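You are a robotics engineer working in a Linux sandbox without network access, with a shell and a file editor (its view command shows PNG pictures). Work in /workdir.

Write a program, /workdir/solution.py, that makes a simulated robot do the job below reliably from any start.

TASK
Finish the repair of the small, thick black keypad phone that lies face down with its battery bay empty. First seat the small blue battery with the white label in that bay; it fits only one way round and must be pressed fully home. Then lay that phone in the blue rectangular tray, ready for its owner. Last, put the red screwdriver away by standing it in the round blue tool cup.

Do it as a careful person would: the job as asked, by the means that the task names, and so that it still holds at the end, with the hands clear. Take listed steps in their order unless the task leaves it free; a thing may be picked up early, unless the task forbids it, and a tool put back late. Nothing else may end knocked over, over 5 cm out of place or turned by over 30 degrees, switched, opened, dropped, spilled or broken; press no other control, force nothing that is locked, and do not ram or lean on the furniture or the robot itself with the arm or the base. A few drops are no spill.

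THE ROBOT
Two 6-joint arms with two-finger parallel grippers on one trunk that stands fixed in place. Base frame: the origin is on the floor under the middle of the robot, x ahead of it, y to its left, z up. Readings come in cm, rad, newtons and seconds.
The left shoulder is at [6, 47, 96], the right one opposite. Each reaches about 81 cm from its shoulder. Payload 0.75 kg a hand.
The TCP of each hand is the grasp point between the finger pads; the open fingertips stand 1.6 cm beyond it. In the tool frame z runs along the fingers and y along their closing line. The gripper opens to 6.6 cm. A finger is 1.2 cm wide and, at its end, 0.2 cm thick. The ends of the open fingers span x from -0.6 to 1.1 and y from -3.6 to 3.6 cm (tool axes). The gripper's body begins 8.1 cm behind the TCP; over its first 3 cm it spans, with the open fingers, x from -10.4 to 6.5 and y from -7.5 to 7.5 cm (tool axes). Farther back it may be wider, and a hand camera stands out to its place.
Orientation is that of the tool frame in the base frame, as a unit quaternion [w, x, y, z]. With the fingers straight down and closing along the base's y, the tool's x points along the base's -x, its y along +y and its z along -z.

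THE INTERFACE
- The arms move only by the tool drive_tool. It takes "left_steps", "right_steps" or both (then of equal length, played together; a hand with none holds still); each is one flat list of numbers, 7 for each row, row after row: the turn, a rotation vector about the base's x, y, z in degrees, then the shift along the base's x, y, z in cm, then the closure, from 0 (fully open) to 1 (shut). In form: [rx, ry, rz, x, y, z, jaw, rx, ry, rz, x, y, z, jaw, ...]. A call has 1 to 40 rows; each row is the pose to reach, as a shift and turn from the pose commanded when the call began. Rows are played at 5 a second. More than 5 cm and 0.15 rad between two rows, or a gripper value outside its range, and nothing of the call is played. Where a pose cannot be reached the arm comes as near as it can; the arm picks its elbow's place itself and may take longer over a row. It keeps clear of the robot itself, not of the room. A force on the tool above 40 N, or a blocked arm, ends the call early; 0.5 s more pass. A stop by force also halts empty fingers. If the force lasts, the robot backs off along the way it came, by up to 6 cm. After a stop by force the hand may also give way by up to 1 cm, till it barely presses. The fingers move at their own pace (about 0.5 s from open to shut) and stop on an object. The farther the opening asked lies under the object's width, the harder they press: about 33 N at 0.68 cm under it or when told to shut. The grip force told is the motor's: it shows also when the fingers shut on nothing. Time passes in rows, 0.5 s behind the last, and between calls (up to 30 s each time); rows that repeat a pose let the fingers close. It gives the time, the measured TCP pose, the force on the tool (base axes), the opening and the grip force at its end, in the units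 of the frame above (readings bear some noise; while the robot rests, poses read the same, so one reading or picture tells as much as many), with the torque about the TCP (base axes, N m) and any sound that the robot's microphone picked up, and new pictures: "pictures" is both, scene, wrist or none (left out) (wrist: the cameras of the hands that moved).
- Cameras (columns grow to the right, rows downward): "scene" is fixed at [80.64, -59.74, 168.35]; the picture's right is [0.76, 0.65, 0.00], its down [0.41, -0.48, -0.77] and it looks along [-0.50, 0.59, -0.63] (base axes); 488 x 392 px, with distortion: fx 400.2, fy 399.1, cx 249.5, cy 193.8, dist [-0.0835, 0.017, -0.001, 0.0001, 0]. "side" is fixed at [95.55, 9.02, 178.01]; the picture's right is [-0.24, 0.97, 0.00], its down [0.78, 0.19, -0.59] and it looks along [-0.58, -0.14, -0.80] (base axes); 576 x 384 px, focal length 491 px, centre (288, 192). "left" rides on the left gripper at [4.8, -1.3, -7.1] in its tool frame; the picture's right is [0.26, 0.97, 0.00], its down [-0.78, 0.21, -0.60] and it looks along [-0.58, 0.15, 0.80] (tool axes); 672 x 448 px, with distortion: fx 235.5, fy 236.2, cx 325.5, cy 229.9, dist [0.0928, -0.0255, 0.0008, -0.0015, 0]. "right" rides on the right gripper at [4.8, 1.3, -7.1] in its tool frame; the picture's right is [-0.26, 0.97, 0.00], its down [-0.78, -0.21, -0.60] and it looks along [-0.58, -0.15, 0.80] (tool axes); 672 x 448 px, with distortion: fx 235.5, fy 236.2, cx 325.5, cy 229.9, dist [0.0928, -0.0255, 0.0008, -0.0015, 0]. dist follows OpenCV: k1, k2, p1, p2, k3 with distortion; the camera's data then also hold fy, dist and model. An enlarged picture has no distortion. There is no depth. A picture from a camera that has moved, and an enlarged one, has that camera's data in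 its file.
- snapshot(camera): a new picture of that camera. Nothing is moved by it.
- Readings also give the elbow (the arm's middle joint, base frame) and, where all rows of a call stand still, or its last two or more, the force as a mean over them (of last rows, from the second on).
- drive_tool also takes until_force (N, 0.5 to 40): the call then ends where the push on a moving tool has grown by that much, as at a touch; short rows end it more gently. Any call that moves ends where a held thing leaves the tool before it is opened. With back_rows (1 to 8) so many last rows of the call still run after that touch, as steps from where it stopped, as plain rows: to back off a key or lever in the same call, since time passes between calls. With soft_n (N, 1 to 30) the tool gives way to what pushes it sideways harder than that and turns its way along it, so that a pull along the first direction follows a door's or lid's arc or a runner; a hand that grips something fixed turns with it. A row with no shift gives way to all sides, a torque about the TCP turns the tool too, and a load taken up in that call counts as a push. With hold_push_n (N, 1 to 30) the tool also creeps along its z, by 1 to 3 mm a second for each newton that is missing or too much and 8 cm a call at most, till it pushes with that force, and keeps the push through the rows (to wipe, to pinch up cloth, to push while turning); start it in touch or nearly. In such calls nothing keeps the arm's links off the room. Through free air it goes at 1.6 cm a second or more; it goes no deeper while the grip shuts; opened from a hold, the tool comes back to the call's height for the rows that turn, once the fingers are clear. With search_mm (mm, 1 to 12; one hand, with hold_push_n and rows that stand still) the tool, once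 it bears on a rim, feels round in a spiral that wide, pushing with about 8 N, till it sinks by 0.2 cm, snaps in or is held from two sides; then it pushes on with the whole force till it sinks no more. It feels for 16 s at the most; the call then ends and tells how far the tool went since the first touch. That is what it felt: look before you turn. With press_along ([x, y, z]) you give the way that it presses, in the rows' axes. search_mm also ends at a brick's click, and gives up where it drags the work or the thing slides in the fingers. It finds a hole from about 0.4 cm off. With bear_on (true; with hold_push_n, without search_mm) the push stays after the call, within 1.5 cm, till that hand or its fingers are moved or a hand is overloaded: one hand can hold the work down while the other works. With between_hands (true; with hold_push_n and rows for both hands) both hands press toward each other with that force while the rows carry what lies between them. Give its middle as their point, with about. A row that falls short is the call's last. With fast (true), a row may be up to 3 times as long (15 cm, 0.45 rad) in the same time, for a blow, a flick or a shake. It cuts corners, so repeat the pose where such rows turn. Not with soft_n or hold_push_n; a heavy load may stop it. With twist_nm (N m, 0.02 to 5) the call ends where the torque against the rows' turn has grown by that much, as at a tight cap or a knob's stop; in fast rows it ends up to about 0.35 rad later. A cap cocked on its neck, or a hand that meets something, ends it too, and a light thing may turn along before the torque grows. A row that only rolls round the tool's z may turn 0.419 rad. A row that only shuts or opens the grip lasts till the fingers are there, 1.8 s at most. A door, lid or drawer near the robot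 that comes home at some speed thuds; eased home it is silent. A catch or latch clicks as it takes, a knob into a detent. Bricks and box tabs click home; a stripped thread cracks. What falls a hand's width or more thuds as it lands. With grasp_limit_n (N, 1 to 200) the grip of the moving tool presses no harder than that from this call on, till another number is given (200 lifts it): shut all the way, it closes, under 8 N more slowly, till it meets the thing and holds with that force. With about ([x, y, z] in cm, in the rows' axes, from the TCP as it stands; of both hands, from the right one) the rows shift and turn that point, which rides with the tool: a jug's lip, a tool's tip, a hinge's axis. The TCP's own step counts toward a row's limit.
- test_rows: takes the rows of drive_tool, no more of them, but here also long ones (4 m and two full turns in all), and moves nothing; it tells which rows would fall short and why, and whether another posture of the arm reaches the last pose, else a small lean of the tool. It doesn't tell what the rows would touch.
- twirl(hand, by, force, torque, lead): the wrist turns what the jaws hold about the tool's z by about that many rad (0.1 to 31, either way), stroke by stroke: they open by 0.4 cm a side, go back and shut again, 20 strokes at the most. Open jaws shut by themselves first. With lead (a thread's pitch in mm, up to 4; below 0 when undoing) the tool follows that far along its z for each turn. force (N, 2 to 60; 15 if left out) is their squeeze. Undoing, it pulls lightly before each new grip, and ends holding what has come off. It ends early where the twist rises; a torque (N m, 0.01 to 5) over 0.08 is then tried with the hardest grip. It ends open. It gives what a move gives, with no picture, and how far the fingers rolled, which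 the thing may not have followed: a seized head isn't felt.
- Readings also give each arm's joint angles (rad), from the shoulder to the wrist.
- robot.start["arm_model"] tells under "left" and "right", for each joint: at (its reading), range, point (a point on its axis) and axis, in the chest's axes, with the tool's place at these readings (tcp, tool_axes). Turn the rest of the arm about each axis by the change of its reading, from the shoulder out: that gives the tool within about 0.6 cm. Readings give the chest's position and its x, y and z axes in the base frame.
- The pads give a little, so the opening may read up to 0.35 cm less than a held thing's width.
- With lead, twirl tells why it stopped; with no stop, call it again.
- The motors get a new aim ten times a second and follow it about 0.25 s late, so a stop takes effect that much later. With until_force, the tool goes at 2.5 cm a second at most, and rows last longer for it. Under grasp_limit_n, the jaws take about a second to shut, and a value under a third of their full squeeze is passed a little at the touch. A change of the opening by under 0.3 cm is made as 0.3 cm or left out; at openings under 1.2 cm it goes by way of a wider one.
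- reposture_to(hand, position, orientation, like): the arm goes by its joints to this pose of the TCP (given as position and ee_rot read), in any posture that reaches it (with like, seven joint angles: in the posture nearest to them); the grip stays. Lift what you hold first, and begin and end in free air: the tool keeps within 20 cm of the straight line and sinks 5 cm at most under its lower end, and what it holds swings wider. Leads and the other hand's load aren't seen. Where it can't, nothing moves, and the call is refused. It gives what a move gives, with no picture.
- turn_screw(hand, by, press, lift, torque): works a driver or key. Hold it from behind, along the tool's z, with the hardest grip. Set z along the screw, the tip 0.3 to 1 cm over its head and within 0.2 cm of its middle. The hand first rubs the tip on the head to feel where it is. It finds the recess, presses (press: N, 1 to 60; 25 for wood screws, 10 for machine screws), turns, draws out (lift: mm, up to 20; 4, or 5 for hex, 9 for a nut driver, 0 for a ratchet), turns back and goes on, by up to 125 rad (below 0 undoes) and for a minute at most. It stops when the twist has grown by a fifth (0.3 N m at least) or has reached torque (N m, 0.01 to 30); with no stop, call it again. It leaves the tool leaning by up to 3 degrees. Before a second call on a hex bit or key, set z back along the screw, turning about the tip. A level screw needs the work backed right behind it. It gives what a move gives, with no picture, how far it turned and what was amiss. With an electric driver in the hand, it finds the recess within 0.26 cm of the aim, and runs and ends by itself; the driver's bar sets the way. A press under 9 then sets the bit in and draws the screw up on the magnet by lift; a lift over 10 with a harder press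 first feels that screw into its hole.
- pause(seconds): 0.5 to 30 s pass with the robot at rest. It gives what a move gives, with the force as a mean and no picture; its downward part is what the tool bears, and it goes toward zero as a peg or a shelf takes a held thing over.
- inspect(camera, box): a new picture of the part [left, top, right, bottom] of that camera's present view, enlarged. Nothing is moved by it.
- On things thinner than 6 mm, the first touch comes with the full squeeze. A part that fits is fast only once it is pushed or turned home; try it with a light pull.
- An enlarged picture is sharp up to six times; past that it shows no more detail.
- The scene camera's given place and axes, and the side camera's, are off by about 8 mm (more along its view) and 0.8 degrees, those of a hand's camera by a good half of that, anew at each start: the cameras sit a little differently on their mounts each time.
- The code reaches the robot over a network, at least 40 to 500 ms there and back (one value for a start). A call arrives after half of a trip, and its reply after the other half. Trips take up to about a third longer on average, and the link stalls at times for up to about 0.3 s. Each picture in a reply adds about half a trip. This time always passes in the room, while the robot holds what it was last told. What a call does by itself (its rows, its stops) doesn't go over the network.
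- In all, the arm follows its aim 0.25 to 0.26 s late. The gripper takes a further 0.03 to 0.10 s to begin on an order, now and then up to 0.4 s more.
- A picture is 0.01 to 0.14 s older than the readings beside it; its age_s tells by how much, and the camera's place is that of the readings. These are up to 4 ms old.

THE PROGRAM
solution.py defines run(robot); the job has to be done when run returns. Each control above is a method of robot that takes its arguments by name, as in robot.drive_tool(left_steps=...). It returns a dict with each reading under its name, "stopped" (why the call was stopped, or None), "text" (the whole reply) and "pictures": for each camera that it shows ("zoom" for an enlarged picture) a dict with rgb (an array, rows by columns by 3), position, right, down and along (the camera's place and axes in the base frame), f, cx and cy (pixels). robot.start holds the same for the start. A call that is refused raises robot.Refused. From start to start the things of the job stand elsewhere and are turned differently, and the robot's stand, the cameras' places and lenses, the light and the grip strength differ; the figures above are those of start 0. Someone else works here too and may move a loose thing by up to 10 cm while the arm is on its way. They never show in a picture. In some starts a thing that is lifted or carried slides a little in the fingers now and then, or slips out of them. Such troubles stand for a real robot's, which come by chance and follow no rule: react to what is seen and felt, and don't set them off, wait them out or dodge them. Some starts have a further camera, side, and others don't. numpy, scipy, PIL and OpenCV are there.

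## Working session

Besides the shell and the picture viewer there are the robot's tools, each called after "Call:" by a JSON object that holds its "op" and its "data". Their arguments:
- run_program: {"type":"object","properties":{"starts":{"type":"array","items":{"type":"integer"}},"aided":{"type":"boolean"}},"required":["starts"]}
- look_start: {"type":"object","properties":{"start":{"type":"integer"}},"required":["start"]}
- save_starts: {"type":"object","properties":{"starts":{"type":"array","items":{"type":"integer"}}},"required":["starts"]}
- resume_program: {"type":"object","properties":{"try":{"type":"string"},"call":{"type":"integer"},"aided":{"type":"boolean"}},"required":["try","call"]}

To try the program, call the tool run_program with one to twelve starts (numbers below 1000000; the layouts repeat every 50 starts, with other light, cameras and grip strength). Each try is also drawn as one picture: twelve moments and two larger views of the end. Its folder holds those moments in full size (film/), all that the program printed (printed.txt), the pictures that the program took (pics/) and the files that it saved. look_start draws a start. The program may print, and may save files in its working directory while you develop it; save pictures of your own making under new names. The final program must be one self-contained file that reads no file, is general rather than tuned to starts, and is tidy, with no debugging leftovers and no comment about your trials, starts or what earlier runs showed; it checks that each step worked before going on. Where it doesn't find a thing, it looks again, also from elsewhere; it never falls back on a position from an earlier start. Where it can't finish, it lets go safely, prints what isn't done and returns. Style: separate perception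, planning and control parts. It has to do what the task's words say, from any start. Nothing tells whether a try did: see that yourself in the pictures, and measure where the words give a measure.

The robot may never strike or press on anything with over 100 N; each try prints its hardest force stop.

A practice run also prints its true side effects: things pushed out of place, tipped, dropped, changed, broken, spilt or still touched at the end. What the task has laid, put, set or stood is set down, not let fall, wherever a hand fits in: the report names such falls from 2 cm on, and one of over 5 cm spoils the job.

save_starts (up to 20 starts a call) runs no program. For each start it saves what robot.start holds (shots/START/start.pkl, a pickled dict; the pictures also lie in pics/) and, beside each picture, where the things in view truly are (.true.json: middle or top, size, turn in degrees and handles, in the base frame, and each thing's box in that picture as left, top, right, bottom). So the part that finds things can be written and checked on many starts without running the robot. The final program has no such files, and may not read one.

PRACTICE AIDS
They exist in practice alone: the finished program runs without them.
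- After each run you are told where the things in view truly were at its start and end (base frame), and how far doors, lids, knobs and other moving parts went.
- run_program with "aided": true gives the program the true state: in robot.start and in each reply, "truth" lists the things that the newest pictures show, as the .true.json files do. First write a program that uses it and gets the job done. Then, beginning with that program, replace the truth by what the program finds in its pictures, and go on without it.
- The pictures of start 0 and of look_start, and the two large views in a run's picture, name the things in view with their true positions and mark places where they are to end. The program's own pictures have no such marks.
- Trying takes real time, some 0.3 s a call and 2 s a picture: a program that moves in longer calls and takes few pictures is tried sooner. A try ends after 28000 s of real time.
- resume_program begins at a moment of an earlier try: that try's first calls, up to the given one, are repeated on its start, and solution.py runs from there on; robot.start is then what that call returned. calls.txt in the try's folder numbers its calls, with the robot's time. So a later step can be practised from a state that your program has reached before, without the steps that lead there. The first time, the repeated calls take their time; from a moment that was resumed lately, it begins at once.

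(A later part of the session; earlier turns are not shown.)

```bash
cd /workdir && cat src/p5_job.py
```

```text
# ---------------------------------------------------------------- control: handling things

class Worker:
    """Finds, picks up and sets down things with the two arms."""

    def __init__(self, robot):
        self.arms = [Arm(robot, side) for side in ("left", "right")]
        self.lookout = Lookout(robot, self.arms)
        self.things = self.lookout.things
        self.ground = self.errors_at_grip = None
        self.astray = {}

    def holder(self, shape):
        return next((arm for arm in self.arms if arm.hand.load is shape), None)

    def park(self, arm):
        """Take an empty hand up and aside, out of the cameras' and the other arm's way."""
        target = shift(25, 0.87 * arm.kinematics.shoulder[1], COUNTER_Z + 23) @ turn("y", np.pi)
        if not arm.hand.load and gap(arm.pose, target)[0] > 4:
            arm.travel(target, self.things)

    def engage(self, arm):
        """Make an empty hand ready for work."""
        for other in self.arms:
            if other is not arm:
                self.park(other)
        arm.set_opening(FULL_OPENING)

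    def survey(self, shapes):
        """Calibrate the hands' cameras, find the things, and note the free ground that they mark out."""
        for arm in self.arms:
            self.park(arm)
            for sideways in (0, 6, -6):
                arm.settle(shift(y=sideways) @ arm.pose, 2.0)
                if arm.calibrate():
                    break
        self.find([shape for shape in shapes if shape not in self.things])
        self.ground = Ground(self.things)

    def clear_hands(self):
        for arm in self.arms:
            if arm.hand.load:
                self.put_down(arm)
            self.park(arm)

    def start_afresh(self, shapes):
        """Empty and park the hands, and give up what is believed about the places of these things."""
        self.clear_hands()
        self.astray.update({shape: None for shape in shapes if not self.lookout.is_masked(shape)})

    def find(self, shapes):
        """Find things anywhere: with the fixed cameras, again with the hands aside, then with the hands' cameras."""
        missing = self.lookout.find(shapes)
        if missing:
            self.clear_hands()
            missing = self.lookout.find(missing)
        for arm, (x, y) in itertools.product(self.arms, ((32, 0.6), (32, 0.2), (42, 0.3), (44, 0.65))):
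            if missing:
                self.engage(arm)
                arm.travel(shift(x, y * arm.kinematics.shoulder[1], COUNTER_Z + 20) @ turn("y", np.pi - 0.2), self.things)
                missing = [shape for shape in missing if not self.lookout.look_around(arm, shape, self.lookout.area)]
        if missing:
            raise Lost("cannot find the " + " and the ".join(shape.name for shape in missing))

    def find_astray(self):
        """Find what has gone astray, first with the hand that lost it. What isn't flat and by itself gets a close look."""
        astray = dict(self.astray)
        self.find([shape for shape, arm in astray.items()
                   if not (arm and self.lookout.look_around(arm, shape, around(self.things[shape], 13)))])
        self.astray.clear()
        for shape in astray:
            if shape.may_lean and (not lies_flat(shape, self.things[shape]) or neighbours_of(shape, self.things)):
                self.visit(shape)

    def visit(self, shape):
        """Look at a thing from above with whichever hand gets there best; gives that arm."""
        pose = self.things[shape]
        top = shift(*pose[:2, 3], apply(pose, shape.corners)[:, 2].max() + 1.0) @ turn("z", yaw_of(pose))
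        arm, tool = self.reach(top, np.radians(np.arange(0, 360, 30)), without(self.things, shape))
        self.examine(arm, shape, inverse(pose) @ tool, 1.0, 1.5)
        return arm

    def reach(self, pose, yaws, things):
        """An arm, made ready, and its tool pose for bringing the fingertips to a pose."""
        plan = plan_touch(self.arms, pose, yaws, things)
        if plan is None:
            raise Setback("no hand gets there")
        self.engage(plan[0])
        return plan

    def examine(self, arm, shape, work, doubt, lowest):
        """Look at a thing from near a tool pose given in its frame; if need be from farther off."""
        for farther in (0, 1, 2):
            shown = {self.lookout.look_of(thing): self.things[thing] for thing in self.stack(shape)}
            pose = viewpoint(arm, shown, self.things[shape] @ work, self.things, self.ground, doubt + farther, lowest + 2 * farther)
            if pose is not None:
                arm.travel(pose, self.things)
                if self.sight(arm, shape, min(2 * doubt + farther, 2.0)):
                    return
        self.start_afresh(self.stack(shape))
        raise Setback(f"the {shape.name} cannot be seen from near")

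    def stack(self, shape):
        return [*supports_of(shape, self.things[shape], self.things), shape]

    def sight(self, arm, shape, doubt):
        """Sight what a thing lies on, the thing and its neighbours; tells whether the first two were seen."""
        stack = self.stack(shape)
        for thing in stack:
            before = self.things[thing]
            if not self.lookout.look(arm, thing, doubt) and (thing is shape or not self.lookout.is_masked(thing)):
                self.watch(thing)
                if not self.lookout.look_around(arm, thing, around(before, 13)):
                    return False
            if has_moved(thing, self.things[thing], before):
                raise Setback(f"the {thing.name} has moved")
        for thing in neighbours_of(shape, self.things):
            if thing not in stack and doubt > 0.5:
                self.lookout.glance(arm, thing, doubt)
        return True

    def follow(self, arm, shape):
        """Sight a thing anew during close work."""
        if not self.sight(arm, shape, 0.3):
            raise Setback(f"the {shape.name} is lost from sight")

    def check_grip(self, arm, shallowest=np.inf):
        """Measure how the load lies in the hand. One that isn't recognised there, or is held too high up, is put down."""
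        load = arm.hand.load
        seen = self.lookout.measure_grip(arm)
        if not seen:
            arm.rise(1.0)
            seen = self.lookout.measure_grip(arm)
        if not seen or apply(inverse(arm.hand.grip), FINGERTIP)[2] > shallowest:
            self.put_down(arm)
            self.astray[load] = arm
            raise Setback(f"the {load.name} has shifted in the fingers")

    def watch(self, *shapes):
        for shape in shapes:
            if self.lookout.was_moved(shape):
                raise Setback(f"the {shape.name} has moved")

    def plan(self, shape, destination, arms=None, former=None):
        plan = plan_transfer(arms or self.arms, shape, destination, self.things, former)
        if plan is None:
            raise Setback(f"no grip brings the {shape.name} there")
        return plan

    def pick_up(self, shape, destination):
        """Grip a thing in a way that also reaches the destination, and lift it."""
        handling, plan = HANDLING[shape], self.plan(shape, destination)
        arm, over = plan.arm, np.ptp(shape.corners[:, 2]) + 0.4
        self.engage(arm)
        self.examine(arm, shape, plan.hold, 2.0, over + 2.5)
        self.watch(CUP, TRAY)
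        hold = self.plan(shape, destination, [arm], plan).hold
        arm.set_opening(max(handling.opening, 4.5))
        self.examine(arm, shape, hold, 0.4, over)
        arm.set_opening(handling.opening)
        arm.settle(self.things[shape] @ shift(z=over) @ hold, 0.25)
        arm.settle(self.things[shape] @ hold)
        if shape is not SCREWDRIVER:
            self.follow(arm, shape)
            arm.settle(self.things[shape] @ hold, 0.13)
        arm.set_opening(0.0)
        self.lookout.touch(shape)
        if abs(arm.hand.opening - handling.width + 0.1) > 0.45:
            self.astray[shape] = arm
            raise Setback(f"the grip missed the {shape.name}")
        self.errors_at_grip = arm.lean, arm.offset
        arm.hand.load, arm.hand.grip = shape, inverse(arm.pose) @ self.lookout.take(shape)
        arm.rise(2.0)
        self.check_grip(arm, handling.shallowest)

    def let_go(self, arm, spare):
        """Open the fingers by so much, and note where the load is."""
        load, pose = arm.hand.load, arm.pose @ arm.hand.grip
        arm.hand.load = None
        arm.set_opening(HANDLING[load].width + spare)
        self.lookout.put(load, pose)

    def put_on_counter(self, arm, spot):
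        shape = arm.hand.load
        arm.lean, arm.offset = self.errors_at_grip
        arm.travel(shift(z=2.5) @ spot @ inverse(arm.hand.grip), self.things)
        self.lookout.measure_grip(arm)
        arm.settle(shift(z=0.8) @ spot @ inverse(arm.hand.grip), 0.4)
        arm.touch_down(shift(z=0.2) @ spot @ inverse(arm.hand.grip), 0.25)
        self.let_go(arm, 1.4)
        self.lookout.put(shape, laid_flat(shape, self.things[shape]))
        arm.rise(3.0)

    def put_down(self, arm):
        """Lay a hand's load on the nearest free spot."""
        spot = nearest_spot(arm, self.things, self.ground)
        if spot is None:
            raise Setback(f"no free spot for the {arm.hand.load.name}")
        self.put_on_counter(arm, spot)

    def drag(self, shape):
        """Draw a thing away from its neighbours with the shut fingers' tips on its top."""
        spot = dragging_spot(shape, self.things[shape])
        arm, tool = self.reach(spot, np.radians(np.arange(0, 360, 30)), without(self.things, shape))
        self.examine(arm, shape, inverse(self.things[shape]) @ tool, 0.8, 2.5)
        tool = shift(*(dragging_spot(shape, self.things[shape]) - spot)[:3, 3]) @ tool
        way = plan_drag(arm, tool, shape, self.things, self.ground)
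        arm.set_opening(0.0)
        arm.settle(shift(z=2.5) @ tool, 0.4)
        arm.settle(shift(z=0.5) @ tool, 0.25)
        arm.press(3, way)
        self.lookout.put(shape, laid_flat(shape, shift(*way) @ self.lookout.take(shape)))
        self.astray[shape] = arm
        arm.rise(5.0)
        arm.set_opening(FULL_OPENING)
        self.find_astray()

    def free(self, shape):
        for _ in range(2):
            if not self.holder(shape) and is_stuck(shape, self.things):
                self.drag(shape)

    def move_within_reach(self, shape):
        """Bring a thing to a better spot first, if what is to be done with it is hard or impossible where it lies."""
        direct = onward_cost(self.arms, shape, self.things)
        if direct > 4.5:
            spot, cost = plan_detour(self.arms, shape, self.things, self.ground)
            if cost + 1.0 < direct:
                self.pick_up(shape, on_counter(spot))
                self.put_on_counter(self.holder(shape), spot)
            elif np.isinf(direct) and shape is not PHONE:
                self.drag(shape)

    def drop_useless_grip(self, shape):
        arm = self.holder(shape)
        if arm and plan_transfer([arm], shape, DESTINATIONS[shape], self.things) is None:
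            self.put_down(arm)

    def take(self, shape):
        """The arm that holds a thing so that it reaches its destination; the thing is picked up or gripped anew if need be."""
        self.drop_useless_grip(shape)
        if not self.holder(shape):
            self.free(shape)
            self.move_within_reach(shape)
            self.pick_up(shape, DESTINATIONS[shape])
        return self.holder(shape)

    def recover(self):
        """After a setback: note what has slipped out of a hand, and take the hands off the things."""
        for arm in self.arms:
            load = arm.hand.load
            if load and arm.hand.opening < 0.5 * HANDLING[load].width:
                self.lookout.put(load, laid_flat(load, arm.pose @ arm.hand.grip))
                arm.hand.load, self.astray[load] = None, arm
            if not arm.hand.load and arm.jaw == 1.0 and arm.hand.opening > 0.5:
                arm.set_opening(min(arm.hand.opening + 1.0, FULL_OPENING))
            for _ in range(4):
                if height_of(arm.pose, arm.hand) < 2.0 or clearance(arm.pose, Hand(FULL_OPENING), self.things) < 0.3:
                    arm.rise(2.5)
            if arm in self.astray.values():
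                arm.set_opening(FULL_OPENING)


# ---------------------------------------------------------------- the job

class Repair:
    """The three steps. Each starts from whatever state it finds and returns only once its result has been seen."""

    def __init__(self, robot):
        self.worker = Worker(robot)
        self.lookout, self.things = self.worker.lookout, self.worker.things

    def survey(self):
        self.worker.survey((BATTERY, PHONE, TRAY, CUP, SCREWDRIVER))

    def seat_battery(self):
        worker = self.worker
        if worker.holder(PHONE):
            worker.put_down(worker.holder(PHONE))
        worker.find_astray()
        worker.drop_useless_grip(BATTERY)
        if worker.holder(BATTERY):
            self.lay_in_bay(worker.holder(BATTERY))
        elif not over_bay(against_seat(self.things)):
            worker.free(BATTERY)
            if BATTERY not in riders_of(PHONE, self.things):
                worker.move_within_reach(PHONE)
            self.lay_in_bay(worker.take(BATTERY))
        elif not in_bay(against_seat(self.things)):
            if is_stuck(BATTERY, self.things):
                self.slide_into_bay()
            else:
                self.lay_in_bay(worker.take(BATTERY))
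        self.press_home()
        self.lookout.take(BATTERY)
        self.lookout.put(LOADED_PHONE, self.lookout.take(PHONE))

    def lay_in_bay(self, arm):
        worker = self.worker

        def above(rise):
            """The tool's pose with the battery over its seat and the fingertips so far over the rim."""
            tool = self.things[PHONE] @ PHONE.seat @ inverse(arm.hand.grip)
            return shift(z=PHONE.rim + rise - height_of(tool, Hand(arm.hand.opening))) @ tool

        worker.examine(arm, PHONE, PHONE.seat @ inverse(arm.hand.grip), 1.0, 2.2)
        worker.plan(BATTERY, IN_BAY)
        worker.check_grip(arm)
        worker.examine(arm, PHONE, PHONE.seat @ inverse(arm.hand.grip), 0.3, 1.5)
        arm.settle(above(0.7), 0.2)
        for rise in (0.5, 0.12, 0.12, 0.12):
            arm.settle(above(rise))
            worker.check_grip(arm)
            worker.follow(arm, PHONE)
            distance, angle = gap(arm.pose, above(0.12))
            if distance + 3 * angle < 0.13:
                break
        if apart(arm.pose, above(0.12)) > 0.2:
            raise Setback("the battery cannot be brought over the bay")
        worker.let_go(arm, 1.2)
        self.lookout.put(BATTERY, self.things[PHONE] @ PHONE.seat)
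        arm.rise(2.0)

    def slide_into_bay(self):
        """Cage a battery that hangs on the bay's side between the fingertips, and slide it to the middle."""
        worker = self.worker
        x, y = against_seat(self.things)[:2, 3]
        middle = self.things[PHONE] @ PHONE.seat @ shift(0, y, PHONE.rim + 0.12 - PHONE.seat[2, 3])
        arm, tool = worker.reach(middle, (np.pi / 2, -np.pi / 2), without(self.things, PHONE, BATTERY))
        hold = inverse(self.things[PHONE]) @ tool
        worker.examine(arm, BATTERY, inverse(self.things[BATTERY]) @ tool, 0.5, 1.5)
        for rise in (1.2, 0):
            arm.settle(self.things[PHONE] @ shift(x, 0, rise) @ hold, 0.15)
        arm.set_opening(HANDLING[BATTERY].width + 0.2)
        arm.settle(self.things[PHONE] @ hold)
        arm.set_opening(HANDLING[BATTERY].opening)
        self.lookout.put(BATTERY, self.things[PHONE] @ PHONE.seat @ shift(y=y))
        arm.rise(2.0)

    def press_home(self):
        """Press the battery's middle with the fingertips, harder each time, until it is seen to be home."""
        worker = self.worker
        top = self.things[PHONE] @ PHONE.seat @ shift(z=BATTERY.top + 0.1)
        arm, tool = worker.reach(top, np.radians(np.arange(0, 360, 30)), without(self.things, PHONE, BATTERY))
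        hold = inverse(self.things[PHONE]) @ tool

        def measure():
            arm.set_opening(FULL_OPENING)
            worker.examine(arm, BATTERY, inverse(self.things[BATTERY]) @ self.things[PHONE] @ hold, 0.6, 2.0)
            if not in_bay(against_seat(self.things)):
                raise Setback("the battery lies askew")
            return against_seat(self.things)

        before = measure()
        self.lookout.touch(PHONE)
        for force in (8, 16, 24, 30):
            arm.set_opening(1.0)
            arm.settle(shift(z=0.4) @ self.things[PHONE] @ hold, 0.2)
            arm.press(force)
            arm.rise(2.0)
            if is_home(measure(), before, any(arm.snap_heard for arm in worker.arms)):
                return
        raise Setback("the battery does not go home")

    def lay_phone(self):
        worker = self.worker
        worker.find_astray()
        if worker.holder(LOADED_PHONE) or not in_tray(self.things):
            self.lower_into_tray(worker.take(LOADED_PHONE))
        worker.visit(LOADED_PHONE)
        if not in_tray(self.things):
            raise Setback("the phone does not lie in the tray")

    def lower_into_tray(self, arm):
        worker = self.worker
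        for doubt, lowest in ((0.8, IN_TRAY.rise + 0.3), (0.3, IN_TRAY.rise)):
            goal = worker.plan(LOADED_PHONE, IN_TRAY).goal
            worker.examine(arm, TRAY, goal @ inverse(arm.hand.grip), doubt, lowest)
            worker.check_grip(arm)
        tool = self.things[TRAY] @ goal @ inverse(arm.hand.grip)
        arm.settle(shift(z=IN_TRAY.rise - 0.3) @ tool, 0.2)
        arm.settle(shift(z=2.0) @ tool, 0.3)
        arm.touch_down(shift(z=0.1) @ tool, 0.2)
        worker.let_go(arm, 0.5)
        arm.rise(IN_TRAY.rise + 0.5)

    def stand_screwdriver(self):
        worker = self.worker
        beside_cup = SCREWDRIVER in worker.astray and apart(self.things[SCREWDRIVER], self.things[CUP]) < 9
        if not (beside_cup and self.seen_in_cup()):
            worker.find_astray()
            self.lower_into_cup(worker.take(SCREWDRIVER))
            if not self.seen_in_cup():
                raise Setback("the screwdriver is not in the cup")

    def lower_into_cup(self, arm):
        worker = self.worker

        def above(rise):
            return shift(z=rise) @ self.things[CUP] @ goal @ inverse(arm.hand.grip)

        for doubt in (2.5, 1.8):
            goal = worker.plan(SCREWDRIVER, IN_CUP).goal
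            worker.examine(arm, CUP, dipped(goal @ inverse(arm.hand.grip)), doubt, 2.0)
            worker.check_grip(arm)
        for _ in range(3):
            goal = worker.plan(SCREWDRIVER, IN_CUP).goal
            arm.travel(above(IN_CUP.rise), self.things)
            worker.watch(CUP)
            worker.check_grip(arm)
            if gap(arm.pose, above(IN_CUP.rise))[1] < 0.1:
                break
        arm.settle(above(IN_CUP.rise), 0.7)
        arm.slide(above(2.5), 2.5)
        arm.touch_down(above(0.0), 0.35)
        worker.let_go(arm, 1.8)
        worker.astray[SCREWDRIVER] = arm
        arm.rise(1.5)
        arm.slide(shift(z=1.0) @ arm.pose @ shift(z=-8))

    def seen_in_cup(self):
        self.worker.clear_hands()
        camera, cup = self.lookout.watch(CUP)
        return bool(camera) and red_in_cup(camera.view(apply(cup, CUP.corners), 1.0), cup) > 0.6


def persist(robot, worker, step, shapes, attempts):
    """Run a step, and again after each setback; gives the last setback if it never succeeds.

    When a setback repeats itself, the step's things are looked for afresh.
    """
    setbacks = []
    while len(setbacks) < attempts:
        try:
            if setbacks:
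                worker.recover()
            if len(setbacks) > 1 and str(setbacks[-1]) == str(setbacks[-2]):
                worker.start_afresh(shapes)
            step()
            return None
        except (Setback, robot.Refused) as setback:
            print("setback:", setback)
            setbacks.append(setback)
            if sum(isinstance(earlier, Lost) for earlier in setbacks) > 2:
                break
    return setbacks[-1]


def run(robot):
    repair = Repair(robot)
    steps = [("finding the things", repair.survey, ()),
             ("seating the battery", repair.seat_battery, (PHONE, BATTERY)),
             ("laying the phone in the tray", repair.lay_phone, (TRAY, LOADED_PHONE)),
             ("standing the screwdriver in the cup", repair.stand_screwdriver, (CUP, SCREWDRIVER))]
    for index, (name, step, shapes) in enumerate(steps):
        trouble = persist(robot, repair.worker, step, shapes, 14)
        if trouble:
            print("Not done:", ", ".join(name for name, _, _ in steps[index:]) + ";", trouble)
            break
    else:
        print("Done: the battery is home, the phone lies in the tray and the screwdriver stands in the cup.")
    if persist(robot, repair.worker, repair.worker.clear_hands, (), 3):
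        print("Not done: taking the hands clear.")
```

```bash
cd /workdir && dev/build.sh && cat dev/lib.py dev/tail.py dev/cuponly.py dev/t_hover.py dev/t_hview.py dev/edit.py dev/t_plan.py; ls runs | tail -40
```

```text
import glob
for f in sorted(glob.glob('/workdir/src/p*.py')): exec(compile(open(f).read(),f,'exec'))
import pickle, json, os, sys, time
from mont import mont
np.set_printoptions(suppress=True,precision=2,linewidth=170)
def overlay(view,items,g=0.7):
    im=(255*(view.rgb/255.)**g).astype(np.uint8).copy()
    im[view.hidden>0]=im[view.hidden>0]//2+np.uint8([0,50,0])
    for (shape,pose),c in zip(items,[(255,0,0),(255,255,0),(0,255,0),(0,255,255),(255,0,255)]*9):
        e=shape.edges(apply(inverse(pose),view.eye))
        for u in view.project(apply(pose,e[:,:3])):
            if abs(u).max()<3000: cv2.circle(im,(int(u[0]*16),int(u[1]*16)),12,c,-1,cv2.LINE_AA,4)
    return im
NAMES={'battery':'blue battery','phone':'keypad phone','tray':'blue parts tray','cup':'blue tool cup','screwdriver':'red screwdriver'}
def true_pose(t,shape):
    t=t.get(NAMES[shape.name])
    return None if t is None else flat_pose(*t['centre'][:2],np.radians(t['yaw']))@shift(z=shape.rest_height)
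SH={s.name:s for s in (BATTERY,PHONE,LOADED_PHONE,TRAY,CUP,SCREWDRIVER)}
def loadv(f):
    rgb,d,items=pickle.load(open(f,'rb')); v=View.__new__(View); v.__dict__.update(d); v.rgb=np.float32(rgb); v._images={}
    return v,[(SH[n],p) for n,p in items]
def P6(p): return np.r_[p[:3,3],np.degrees(rotation_vector(p))]
SH={type(s).__name__:s for s in (BATTERY,PHONE,PHONE_BACK,LOADED_PHONE,TRAY,CUP,SCREWDRIVER)}
def loadv(f):
    rgb,d,items,tr=pickle.load(open(f,'rb')); v=View.__new__(View); v.__dict__.update(d); v.rgb=np.float32(cv2.imdecode(rgb,-1)); v.hidden=cv2.imdecode(v.hidden,-1); v._images={}; v.truth=tr
    return v,[(SH[n],p) for n,p in items]
def detail(v,sh,pose,width=None,g=0.7):
    im=(255*(v.rgb/255.)**g).astype(np.uint8).copy(); im[v.hidden>0]=im[v.hidden>0]//2+np.uint8([0,50,0])
    m=measure_edges(sh,v,pose,width or sh.search_widths[-1])
    if m is None: return im
    pts,nor,tg,found,rad=m[:5]; px=v.project(apply(pose,pts)); miss=np.sum((px-tg)*nor,1)/rad
    for u,f,mm in zip(px,found,miss):
        c=(0,255,0) if f and abs(mm)<0.45 else (255,160,0) if f else (255,0,0)
        cv2.circle(im,(int(u[0]*16),int(u[1]*16)),24,c,-1,cv2.LINE_AA,4)
    return im


import pickle, time, sys, traceback
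np.set_printoptions(suppress=True,precision=2,linewidth=170)
LOG=open('log.txt','w'); CLK=[0.0,0]; TRUTH={}
def log(*a): print('%3d %6.1f'%(CLK[1],CLK[0]),*a,file=LOG,flush=True)
NAMES={'battery':'blue battery','phone':'keypad phone','phone with its battery':'keypad phone','tray':'blue parts tray','cup':'blue tool cup','screwdriver':'red screwdriver'}
def P6(p): return np.r_[p[:3,3],np.degrees(rotation_vector(p))]
def terr(shape,p):
    t=TRUTH.get(NAMES[shape.name])
    if not t: return ''
    return 'TRUE err (%.1f %.1f %.1f) foot %.1f'%(p[0,3]-t['centre'][0],p[1,3]-t['centre'][1],(np.degrees(yaw_of(p))-t['yaw']+180)%360-180,t['foot_top_z'][0])
COUNT=[0]
def keep(view,items,tag):
    COUNT[0]+=1; n='v%03d_%s'%(COUNT[0],tag)
    pickle.dump((cv2.imencode('.png',np.uint8(view.rgb))[1],{k:(v if k!='hidden' else cv2.imencode('.png',v)[1]) for k,v in view.__dict__.items() if k not in('rgb','_images')},[(type(s).__name__,p) for s,p in items],dict(TRUTH)),open(n+'.pkl','wb'))
    return n
class Spy:
    def __init__(s,robot): s.robot=robot; s.start=robot.start; s.Refused=robot.Refused; TRUTH.update({t['name']:t for t in robot.start.get('truth',[])})
    def __getattr__(s,n):
        def f(**kw):
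            CLK[1]+=1
            r=getattr(s.robot,n)(**kw); CLK[0]=r.get('clock',CLK[0])
            TRUTH.update({t['name']:t for t in r.get('truth',[])})
            if r.get('stopped'): log('STOPPED',r['stopped'])
            if 'heard:' in r['text']: log('HEARD',r['text'].partition('heard:')[2].split('\n')[0])
            for side in ('left','right'):
                f=r.get(side+'_wrist_force')
                if f is not None and side+'_steps' in kw and abs(f[2])>11: log('FORCE',side,f)
            return r
        return f
def wrap(owner,name,after):
    f=globals()[name] if owner is None else getattr(owner,name)
    def g(*a,**k):
        r=f(*a,**k); after(r,*a,**k); return r
    if owner is None: globals()[name]=g
    else: setattr(owner,name,g)
def _rec(r,shape,view,guess,doubt):
    n=keep(view,[(shape,r.pose if r else guess),(shape,guess)],type(shape).__name__[:6]+('' if r else '_FAIL'))
    log(n,'doubt',doubt,*(('sup %.2f seen %.2f'%(r.support,r.seen),'delta',P6(inverse(guess)@r.pose),terr(shape,r.pose)) if r else ()))
wrap(None,'recognise',_rec)
def _held(r,shape,view,guess,pivot):
    n=keep(view,[(shape,r.pose if r else guess),(shape,guess)],'held'+('' if r else '_FAIL'))
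    log(n,*(('sup %.2f seen %.2f'%(r.support,r.seen),'delta',P6(inverse(guess)@r.pose)) if r else ()))
wrap(None,'recognise_held',_held)
wrap(None,'find_fingers',lambda r,v:log('fingers %.2f'%r.support,P6(r.pose)))
wrap(None,'red_in_cup',lambda r,v,c:log(keep(v,[(CUP,c)],'red'),'red',r))
wrap(None,'viewpoint',lambda r,arm,shown,work,*a:log('  viewpoint',[s.name[:7] for s in shown],None if r is None else (r-work)[:3,3]))
wrap(None,'plan_detour',lambda r,*a:log('detour',None if r[0] is None else P6(r[0]),r[1]))
wrap(Lookout,'accept',lambda r,l,arm,*a:log('  lean',arm.side,np.degrees(Rotation.from_matrix(arm.lean).as_rotvec()),'dz %.2f'%arm.offset[2]))
wrap(Arm,'settle',lambda r,arm,t,*a,**k:log('  settle',(arm.pose-t)[:3,3],'%.1f'%np.degrees(gap(arm.pose,t)[1]),'h %.2f'%height_of(arm.pose,arm.hand)))
wrap(Arm,'travel',lambda r,arm,t,*a:log('  travel',arm.side,t[:3,3],'err',(arm.pose-t)[:3,3],'%.1f'%np.degrees(gap(arm.pose,t)[1]),'q',arm.kinematics.joints(arm.reading)))
wrap(Arm,'set_opening',lambda r,arm,o:log('  GRIP',arm.hand.opening) if o==0 else None)
wrap(Arm,'press',lambda r,arm,f,*a:log('PRESS',f,arm.snap_heard,'h %.2f'%height_of(arm.pose,arm.hand)))
wrap(Arm,'slide',lambda r,arm,t,*a:log('    slide',(arm.pose-t)[:3,3],'%.1f'%np.degrees(gap(arm.pose,t)[1])))
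wrap(None,'in_bay',lambda r,o:log('BAY',r,P6(o)))
wrap(None,'in_tray',lambda r,t:log('TRAY',r,P6(inverse(t[TRAY])@t[LOADED_PHONE])))
wrap(Lookout,'was_moved',lambda r,l,s:log('  watch',[s.name] if r else []))
wrap(None,'plan_drag',lambda r,arm,tool,shape,things,g:log('DRAG',shape.name,r,P6(things[shape]),'tilt %.0f'%np.degrees(tilt_of(things[shape]))))
wrap(Worker,'let_go',lambda r,*a:log('LET GO'))
wrap(Worker,'plan',lambda r,w,shape,*a:log('PLAN',shape.name,r.arm.side,'cost %.1f'%r.cost,'y %.1f tilt %.0f roll %.0f'%(apply(r.hold,FINGERTIP)[1],-np.degrees(np.arcsin(r.hold[2,0])),np.degrees(np.arcsin(r.hold[2,1]))),'cam %+d'%np.sign(r.hold[1,0]),'goal tilt %.0f'%np.degrees(np.arccos(-(r.goal@r.hold)[2,2]))))
_print=print
def print(*a,**k):
    if not k:
        log('>>>',*a)
        if a[0]!='setback:': _print(*a)
    else: _print(*a,**k)
_run=run
def run(robot):
    try: _run(Spy(robot))
    except Exception: log(traceback.format_exc()); raise

import json
def _hover(worker,arm):
    lo=worker.lookout; held=arm.pose@arm.hand.grip; rec={'side':arm.side,'held':held,'tool':arm.pose,'reading':arm.reading,'cup':worker.things[CUP].copy(),'views':[],'opening':arm.hand.opening,'first':FIRST.get('cup'),'sights':list(SIGHTS)}
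    for cam in lo.cameras:
        area=around(worker.things[CUP],13); pose=lo.locate(cam,CUP,cam.view_of(area),area)
        load,arm.hand.load=arm.hand.load,None
        v=cam.view(np.vstack([apply(held,SCREWDRIVER.corners),apply(worker.things[CUP],CUP.corners)]),4.0); arm.hand.load=load
        rec['views'].append((cam.name,keep(v,[(SCREWDRIVER,held),(CUP,pose if pose is not None else worker.things[CUP])],'hover'),pose,cam.offset,cam.seen.get(CUP)))
    rec['truth']=dict(TRUTH); pickle.dump(rec,open('hover%d.pk'%COUNT[0],'wb'))
FIRST={}; SIGHTS=[]
_acc=Lookout.accept
def _accept(l,arm,shape,seen):
    if shape is CUP: FIRST.setdefault('cup',l.things[CUP].copy())
    _acc(l,arm,shape,seen)
    if shape is CUP: SIGHTS.append((arm.pose,l.things[CUP].copy()))
Lookout.accept=_accept
_settle=Arm.settle
def _s(arm,t,tol=0.1,goes=4):
    _settle(arm,t,tol,goes)
    if tol==0.7 and arm.hand.load is SCREWDRIVER: _hover(W[0],arm)
Arm.settle=_s
W=[]
def _run(robot):
    repair=Repair(robot); w=repair.worker; W.append(w)
    for step,shapes in ((repair.survey,()),(lambda:w.visit(PHONE),(PHONE,)),(repair.stand_screwdriver,(CUP,SCREWDRIVER))):
        if persist(robot,w,step,shapes,6): print('FAILED'); break
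    else: print('Done')
from lib import *
for run in sorted(sum([glob.glob('/workdir/runs/%s*'%p) for p in sys.argv[1:]],[])):
    for f in sorted(glob.glob(run+'/hover*.pk')):
        r=pickle.load(open(f,'rb')); T=r['truth']; c=np.array(T['blue tool cup']['centre'][:2]); s=np.array(T['red screwdriver']['centre'])
        mid=apply(r['held'],(0,-0.6,0)); es=mid-s; ec=r['cup'][:2,3]-c; ef=r['first'][:2,3]-c
        print(run[-9:],r['side'][0],'held err',es,'| cup err hand',ec,'fixed',ef,'| miss hand %.1f fixed %.1f'%(np.linalg.norm(ec-es[:2]),np.linalg.norm(ef-es[:2])),'| sights',*[np.round(p[:2,3]-c,1) for t,p in r['sights'][-2:]],'d %.0f'%np.linalg.norm((r['sights'][-1][0]-r['tool'])[:3,3]))
from lib import *
ims=[]
for run in sorted(sum([glob.glob('/workdir/runs/%s*'%p) for p in sys.argv[1:]],[])):
    for f in sorted(glob.glob(run+'/hover*.pk')):
        r=pickle.load(open(f,'rb'))
        for name,n,cup,off,seen in r['views']:
            v,it=loadv(run+'/'+n+'.pkl')
            held=r['held'] if cup is None else shift(*(cup-r['cup'])[:3,3])@r['held']
            im=overlay(v,[(SCREWDRIVER,held)]+([(CUP,cup)] if cup is not None else []),0.9); s=448/im.shape[0]; im=cv2.resize(im,None,fx=s,fy=s)
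            cv2.putText(im,run[-4:]+name[:2],(5,35),0,1.2,(255,255,0),2); ims.append(im[:,max(0,im.shape[1]//2-200):im.shape[1]//2+200])
print(len(ims)); mont(ims,8,0.62)
class Edit:
    def __init__(s,p): s.p='/workdir/src/'+p; s.s=open(s.p).read()
    def rep(s,a,b):
        assert s.s.count(a)==1,(s.s.count(a),a); s.s=s.s.replace(a,b)
    def span(s,a,b,new):
        i=s.s.index(a); j=len(s.s) if b is None else s.s.index(b,i+1); s.s=s.s[:i]+new+s.s[j:]
    def save(s): open(s.p,'w').write(s.s)
from lib import *
from common import *
class A:
    def __init__(s,start,side): s.side=side; s.kinematics=Kinematics(start,side); s.hand=Hand()
    def strain(s,p,slack=1.0): return s.kinematics.strain(p,slack)
def desc(p):
    if p is None: return 'none'
    h=p.hold; tip=apply(h,FINGERTIP); tilt=-np.degrees(np.arcsin(h[2,0]))
    return '%s %.1f y%.1f t%.0f'%(p.arm.side[0],p.cost,tip[1],tilt)
def layout(s):
    t=truth(s); T={sh:true_pose(t,sh) for sh in (BATTERY,PHONE,TRAY,CUP,SCREWDRIVER)}
    if T[BATTERY] is None: T[BATTERY]=flat_pose(49,-13,-np.pi/2)
    return T
if __name__=='__main__':
  d=load(0); arms=[A(d,x) for x in ('left','right')]
  for s in range(int(sys.argv[1]),int(sys.argv[2])):
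    T=layout(s); t0=time.time()
    ground=Ground(T)
    out='%d: '%s
    direct=onward_cost(arms,PHONE,T); spot,c=plan_detour(arms,PHONE,T,ground)
    out+='direct %.1f detour %.1f '%(direct,c)
    if c+1<direct:
        out+='[%s to (%.0f,%.0f,%.0f)] '%(desc(plan_transfer(arms,PHONE,on_counter(spot),T)),*spot[:2,3],np.degrees(yaw_of(spot))); T[PHONE]=spot
    out+='bat[%s] pho[%s] '%(desc(plan_transfer(arms,BATTERY,IN_BAY,T)),desc(plan_transfer(arms,PHONE,IN_TRAY,T)))
    T=without(T,PHONE,BATTERY)
    direct=onward_cost(arms,SCREWDRIVER,T); spot,c=plan_detour(arms,SCREWDRIVER,T,ground)
    out+='| direct %.1f detour %.1f '%(direct,c)
    if c+1.5<direct:
        out+='[%s to (%.0f,%.0f,%.0f)] '%(desc(plan_transfer(arms,SCREWDRIVER,on_counter(spot),T)),*spot[:2,3],np.degrees(yaw_of(spot))); T[SCREWDRIVER]=spot
    p=plan_transfer(arms,SCREWDRIVER,IN_CUP,T)
    out+='scr[%s]'%desc(p)
    if p: out+=' tool %.0f'%np.degrees(np.arccos(-(p.goal@p.hold)[2,2]))
    print(out,'%.0fs'%(time.time()-t0),flush=True)
034_start242
034_start249
035_start182
035_start211
035_start227
035_start232
035_start233
035_start248
035_start249
035_start261
035_start277
035_start283
035_start298
035_start299
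036_start1000
036_start1001
036_start1002
036_start1003
036_start1004
036_start1005
036_start1006
036_start1007
036_start1008
036_start1009
036_start1010
036_start1012
037_start1009
037_start1010
038_start1009
038_start227
038_start249
038_start300
038_start301
038_start302
038_start303
038_start304
038_start305
038_start306
038_start307
038_start308
```

```bash
cd /workdir/dev && cat common.py && (python t_plan.py 0 25 > a0.txt & python t_plan.py 25 50 > b0.txt; wait; cat a0.txt b0.txt | cut -c1-220)
```

```text
import pickle, json, glob, os, numpy as np
def load(s):
    return pickle.load(open(f'/workdir/shots/{s}/start.pkl','rb'))
def truth(s):
    t={}
    for f in glob.glob(f'/workdir/shots/{s}/pics/*.true.json'):
        for th in json.load(open(f))['things']:
            t[th['name']]=th
    return t
def starts():
    return sorted(int(x) for x in os.listdir('/workdir/shots'))
0: direct 2.7 detour 2.9 bat[r 0.4 y0.0 t6] pho[l 2.3 y-0.2 t-12] | direct 1.7 detour 2.2 scr[l 1.7 y-3.8 t-12] tool 70 11s
1: direct 7.7 detour 5.4 [r 0.5 y-0.2 t0 to (32,-6,180)] bat[r 0.6 y0.0 t-6] pho[l 3.2 y-0.2 t-18] | direct 4.7 detour 2.5 [r 0.5 y-3.8 t18 to (44,-12,30)] scr[r 1.9 y-4.4 t-18] tool 80 12s
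2: direct 8.3 detour 2.8 [r 0.3 y-0.2 t0 to (31,-2,-120)] bat[r 0.3 y0.0 t0] pho[l 1.9 y-0.2 t-12] | direct 5.6 detour 2.4 [l 0.8 y-3.8 t18 to (37,6,-60)] scr[l 1.5 y-3.8 t-18] tool 64 11s
3: direct 2.9 detour 2.8 bat[r 0.5 y0.0 t6] pho[l 2.4 y-0.2 t-12] | direct 1.5 detour 1.8 scr[l 1.5 y-3.8 t-18] tool 64 11s
4: direct 8.3 detour 2.6 [r 0.3 y-0.2 t0 to (27,-1,-30)] bat[r 0.3 y0.0 t0] pho[l 1.9 y-0.2 t-6] | direct 9.5 detour 5.0 [l 3.1 y-3.8 t23 to (45,11,165)] scr[l 1.7 y-3.8 t-12] tool 70 11s
5: direct 4.2 detour 2.6 [r 0.3 y-0.2 t0 to (29,-1,-30)] bat[r 0.3 y0.0 t0] pho[l 1.9 y-0.2 t-12] | direct 2.0 detour 2.4 scr[l 2.0 y-4.4 t-18] tool 80 12s
6: direct 9.2 detour 5.5 [l 1.6 y-0.2 t-30 to (34,-4,60)] bat[r 0.6 y0.0 t-6] pho[l 2.7 y-0.2 t-18] | direct 4.5 detour 3.5 scr[l 4.5 y-2.8 t-12] tool 70 11s
7: direct 4.3 detour 2.8 [r 0.3 y-0.2 t0 to (30,-3,-120)] bat[r 0.3 y0.0 t0] pho[l 2.0 y-0.2 t-12] | direct 2.9 detour 4.4 scr[l 2.9 y-4.4 t-30] tool 52 9s
8: direct 2.7 detour 2.7 bat[r 0.4 y0.0 t0] pho[l 2.3 y-0.2 t-12] | direct 1.7 detour 2.3 scr[l 1.7 y-3.8 t-12] tool 70 9s
9: direct 8.6 detour 3.3 [r 0.7 y-0.2 t-18 to (34,-1,0)] bat[r 0.4 y0.0 t6] pho[l 2.0 y-0.2 t-12] | direct 9.1 detour 5.0 [l 3.3 y-3.8 t12 to (44,7,-75)] scr[l 1.5 y-3.8 t-18] tool 64 10s
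10: direct 10.2 detour 3.2 [r 0.5 y-0.2 t0 to (30,-1,-15)] bat[r 0.3 y0.0 t0] pho[l 1.9 y-0.2 t-6] | direct 1.9 detour 2.4 scr[l 1.9 y-3.8 t-18] tool 64 11s
11: direct 3.4 detour 3.2 bat[r 0.4 y0.0 t0] pho[l 3.0 y-0.2 t-18] | direct inf detour 2.2 [l 0.7 y-3.8 t18 to (38,7,-60)] scr[l 1.5 y-3.8 t-18] tool 64 12s
12: direct 8.3 detour 3.4 [r 0.5 y-0.2 t0 to (32,-2,-15)] bat[r 0.3 y0.0 t0] pho[l 2.0 y-0.2 t-12] | direct inf detour 3.8 [r 2.0 y-3.8 t36 to (40,2,165)] scr[l 1.6 y-3.8 t-12] tool 70 13s
13: direct inf detour 3.6 [r 0.7 y-0.2 t-18 to (34,-3,-120)] bat[r 0.4 y0.0 t0] pho[l 2.2 y-0.2 t-12] | direct 3.6 detour 3.3 scr[l 3.6 y-4.4 t0] tool 98 12s
14: direct 8.7 detour 3.1 [r 0.4 y-0.2 t-6 to (29,-3,60)] bat[r 0.4 y0.0 t0] pho[l 2.0 y-0.2 t-12] | direct 1.8 detour 2.4 scr[l 1.8 y-3.8 t-12] tool 70 11s
15: direct 2.7 detour 2.5 bat[r 0.4 y0.0 t0] pho[l 2.4 y-0.2 t12] | direct 5.3 detour 2.8 [l 0.9 y-3.8 t30 to (41,9,135)] scr[l 1.7 y-3.8 t-12] tool 70 11s
16: direct 8.4 detour 2.8 [r 0.4 y-0.2 t0 to (31,-3,-120)] bat[r 0.3 y0.0 t0] pho[l 2.0 y-0.2 t-12] | direct 2.2 detour 2.7 scr[l 2.2 y-3.8 t-12] tool 70 13s
17: direct inf detour 4.4 [l 1.6 y-0.2 t-30 to (32,-3,60)] bat[r 0.4 y0.0 t0] pho[l 2.1 y-0.2 t-12] | direct 4.2 detour 2.2 [l 0.4 y-3.8 t12 to (38,7,135)] scr[l 1.7 y-3.8 t-12] tool 70 12s
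18: direct 5.4 detour 3.3 [r 0.7 y-0.2 t-18 to (31,-1,-105)] bat[r 0.3 y0.0 t0] pho[l 1.9 y-0.2 t-12] | direct 1.9 detour 2.2 scr[l 1.9 y-3.8 t-12] tool 70 12s
19: direct 5.4 detour 2.7 [r 0.3 y-0.2 t0 to (29,-1,-15)] bat[r 0.3 y0.0 t0] pho[l 1.8 y-0.2 t-6] | direct 2.2 detour 2.8 scr[l 2.2 y-3.8 t-12] tool 70 12s
20: direct 4.4 detour 4.0 bat[r 0.4 y0.0 t0] pho[l 4.0 y-0.2 t-18] | direct 1.9 detour 1.8 scr[l 1.9 y-3.8 t-12] tool 70 14s
21: direct 7.9 detour 3.3 [r 0.4 y-0.2 t0 to (34,-3,-120)] bat[r 0.4 y0.0 t0] pho[l 2.2 y-0.2 t-12] | direct 4.6 detour 3.9 scr[l 4.6 y-4.4 t-18] tool 80 12s
22: direct 9.3 detour 3.9 [r 0.9 y-0.2 t6 to (34,-2,60)] bat[r 0.5 y0.0 t0] pho[l 2.0 y-0.2 t-12] | direct inf detour 3.6 [l 1.2 y-3.8 t30 to (36,4,-60)] scr[l 2.0 y-4.4 t-18] tool 80 13s
23: direct 3.1 detour 2.9 bat[r 1.0 y0.0 t18] pho[l 2.1 y-0.2 t-12] | direct 1.5 detour 2.0 scr[l 1.5 y-3.8 t-18] tool 64 11s
24: direct 6.8 detour 4.7 [r 0.5 y-0.2 t-6 to (32,-7,-120)] bat[r 0.4 y0.0 t0] pho[l 3.6 y-0.2 t-18] | direct 2.9 detour 1.9 scr[r 2.9 y-4.4 t-18] tool 80 14s
25: direct 8.5 detour 3.1 [r 0.4 y-0.2 t0 to (29,-5,-120)] bat[r 0.4 y0.0 t0] pho[l 2.1 y-0.2 t-12] | direct 2.5 detour 3.9 scr[l 2.5 y-4.4 t-30] tool 68 11s
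26: direct 8.3 detour 3.8 [r 0.6 y-0.2 t0 to (34,-3,-120)] bat[r 0.5 y0.0 t0] pho[l 2.4 y-0.2 t-12] | direct 1.6 detour 1.9 scr[l 1.6 y-3.8 t-12] tool 70 12s
27: direct inf detour 3.7 [l 0.9 y-0.2 t-6 to (32,2,-30)] bat[r 0.6 y0.0 t12] pho[l 1.8 y-0.2 t0] | direct 2.9 detour 2.2 scr[l 2.9 y-4.4 t0] tool 82 10s
28: direct 2.4 detour 2.7 bat[r 0.3 y0.0 t0] pho[l 2.1 y-0.2 t-12] | direct 2.0 detour 2.0 scr[l 2.0 y-4.4 t-6] tool 76 13s
29: direct inf detour 2.9 [l 0.4 y-0.2 t-12 to (34,4,-60)] bat[r 0.6 y0.0 t-12] pho[l 1.8 y-0.2 t0] | direct 2.0 detour 2.4 scr[l 2.0 y-3.8 t-12] tool 70 12s
30: direct 8.3 detour 2.8 [r 0.3 y-0.2 t0 to (31,-1,-30)] bat[r 0.3 y0.0 t0] pho[l 1.9 y-0.2 t-12] | direct 3.8 detour 4.3 scr[l 3.8 y-3.8 t-12] tool 70 11s
31: direct inf detour 3.1 [l 0.7 y-0.2 t-12 to (32,-1,-15)] bat[r 0.3 y0.0 t0] pho[l 1.9 y-0.2 t-12] | direct 5.9 detour 5.4 scr[l 5.9 y-2.8 t-24] tool 74 10s
32: direct 8.6 detour 3.4 [r 0.8 y-0.2 t12 to (32,-1,-15)] bat[r 0.3 y0.0 t0] pho[l 1.8 y-0.2 t-12] | direct 2.1 detour 2.5 scr[l 2.1 y-3.8 t-18] tool 64 11s
33: direct 8.3 detour 3.4 [r 0.5 y-0.2 t0 to (29,-4,-120)] bat[r 0.4 y0.0 t0] pho[l 2.2 y-0.2 t-12] | direct 6.7 detour 3.5 [l 0.9 y-3.8 t30 to (37,-0,15)] scr[r 2.5 y-4.4 t-12] tool 86 12s
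34: direct 8.9 detour 3.5 [r 1.1 y-0.2 t-24 to (30,2,-60)] bat[r 0.3 y0.0 t-6] pho[l 1.8 y-0.2 t0] | direct 1.9 detour 2.2 scr[l 1.9 y-3.8 t-12] tool 70 12s
35: direct 8.3 detour 3.0 [r 0.4 y-0.2 t0 to (32,-2,-15)] bat[r 0.3 y0.0 t0] pho[l 1.9 y-0.2 t-12] | direct 6.9 detour 3.2 [r 1.4 y-3.8 t-24 to (40,4,-75)] scr[l 1.5 y-3.8 t-18] tool 64 11s
36: direct 12.0 detour 7.2 [r 2.3 y-0.2 t-24 to (34,-7,60)] bat[r 0.5 y0.0 t0] pho[l 4.0 y-0.2 t-24] | direct 4.4 detour 2.3 [l 0.4 y-3.8 t12 to (38,7,-60)] scr[l 1.9 y-4.4 t-24] tool 74 12s
37: direct 5.1 detour 2.9 [r 0.3 y-0.2 t0 to (34,-3,-120)] bat[r 0.4 y0.0 t0] pho[l 2.1 y-0.2 t-12] | direct inf detour 5.0 [l 2.6 y-2.8 t36 to (42,13,-60)] scr[l 1.9 y-4.4 t-24] tool 74 12s
38: direct 3.7 detour 2.9 bat[r 1.7 y0.0 t12] pho[l 2.0 y-0.2 t-12] | direct inf detour 2.3 [l 0.6 y-3.8 t24 to (41,10,-60)] scr[l 1.5 y-3.8 t-18] tool 64 11s
39: direct 5.7 detour 3.8 [r 0.9 y-0.2 t-18 to (27,-5,60)] bat[r 0.4 y0.0 t0] pho[l 2.1 y-0.2 t-12] | direct 1.7 detour 2.1 scr[l 1.7 y-3.8 t-12] tool 70 11s
40: direct inf detour 4.5 [l 1.8 y-0.2 t-30 to (32,-1,-30)] bat[r 0.3 y0.0 t0] pho[l 1.9 y-0.2 t-12] | direct 6.3 detour 5.0 scr[l 6.3 y-4.4 t0] tool 98 12s
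41: direct 5.8 detour 2.9 [r 0.3 y-0.2 t0 to (29,-3,-120)] bat[r 0.3 y0.0 t0] pho[l 1.9 y-0.2 t-12] | direct 3.9 detour 2.3 [l 0.4 y-3.8 t6 to (35,7,-60)] scr[l 1.9 y-4.4 t-24] tool 74 12s
42: direct 9.9 detour 3.9 [r 0.4 y-0.2 t0 to (28,-7,-120)] bat[r 0.4 y0.0 t0] pho[l 2.9 y-0.2 t-18] | direct inf detour 3.3 [l 1.3 y-3.8 t30 to (34,-5,45)] scr[r 1.6 y-3.8 t-12] tool 70 12s
43: direct 6.3 detour 3.6 [r 0.5 y-0.2 t0 to (32,-3,0)] bat[r 0.4 y0.0 t0] pho[l 2.4 y-0.2 t-12] | direct 2.0 detour 2.3 scr[l 2.0 y-4.4 t-18] tool 80 12s
44: direct 5.1 detour 3.2 [l 0.7 y-0.2 t-18 to (32,-1,-15)] bat[r 0.3 y0.0 t0] pho[l 1.9 y-0.2 t-12] | direct 2.8 detour 2.1 scr[l 2.8 y-4.4 t-6] tool 76 10s
45: direct 5.9 detour 2.7 [r 0.3 y-0.2 t0 to (27,-4,-120)] bat[r 0.3 y0.0 t0] pho[l 1.9 y-0.2 t-12] | direct 3.3 detour 4.2 scr[r 3.3 y-4.4 t-30] tool 68 12s
46: direct 6.2 detour 2.6 [l 0.4 y-0.2 t0 to (30,2,-60)] bat[r 0.3 y0.0 t-6] pho[l 1.8 y-0.2 t0] | direct 1.6 detour 1.9 scr[l 1.6 y-3.8 t-18] tool 64 12s
47: direct inf detour 8.5 [r 5.3 y-0.2 t30 to (34,-2,-120)] bat[r 0.6 y0.0 t-6] pho[l 2.1 y-0.2 t-12] | direct 3.9 detour 2.4 scr[l 3.9 y-3.8 t0] tool 82 13s
48: direct 8.6 detour 3.0 [r 0.5 y-0.2 t0 to (31,-1,-15)] bat[r 0.3 y0.0 t0] pho[l 1.9 y-0.2 t-12] | direct 1.9 detour 2.5 scr[l 1.9 y-4.4 t-24] tool 74 12s
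49: direct 9.0 detour 6.5 [r 0.5 y-0.2 t0 to (32,-11,180)] bat[r 0.4 y0.0 t-6] pho[l 4.8 y-1.5 t-24] | direct 1.6 detour 1.9 scr[r 1.6 y-3.8 t-12] tool 70 13s
```

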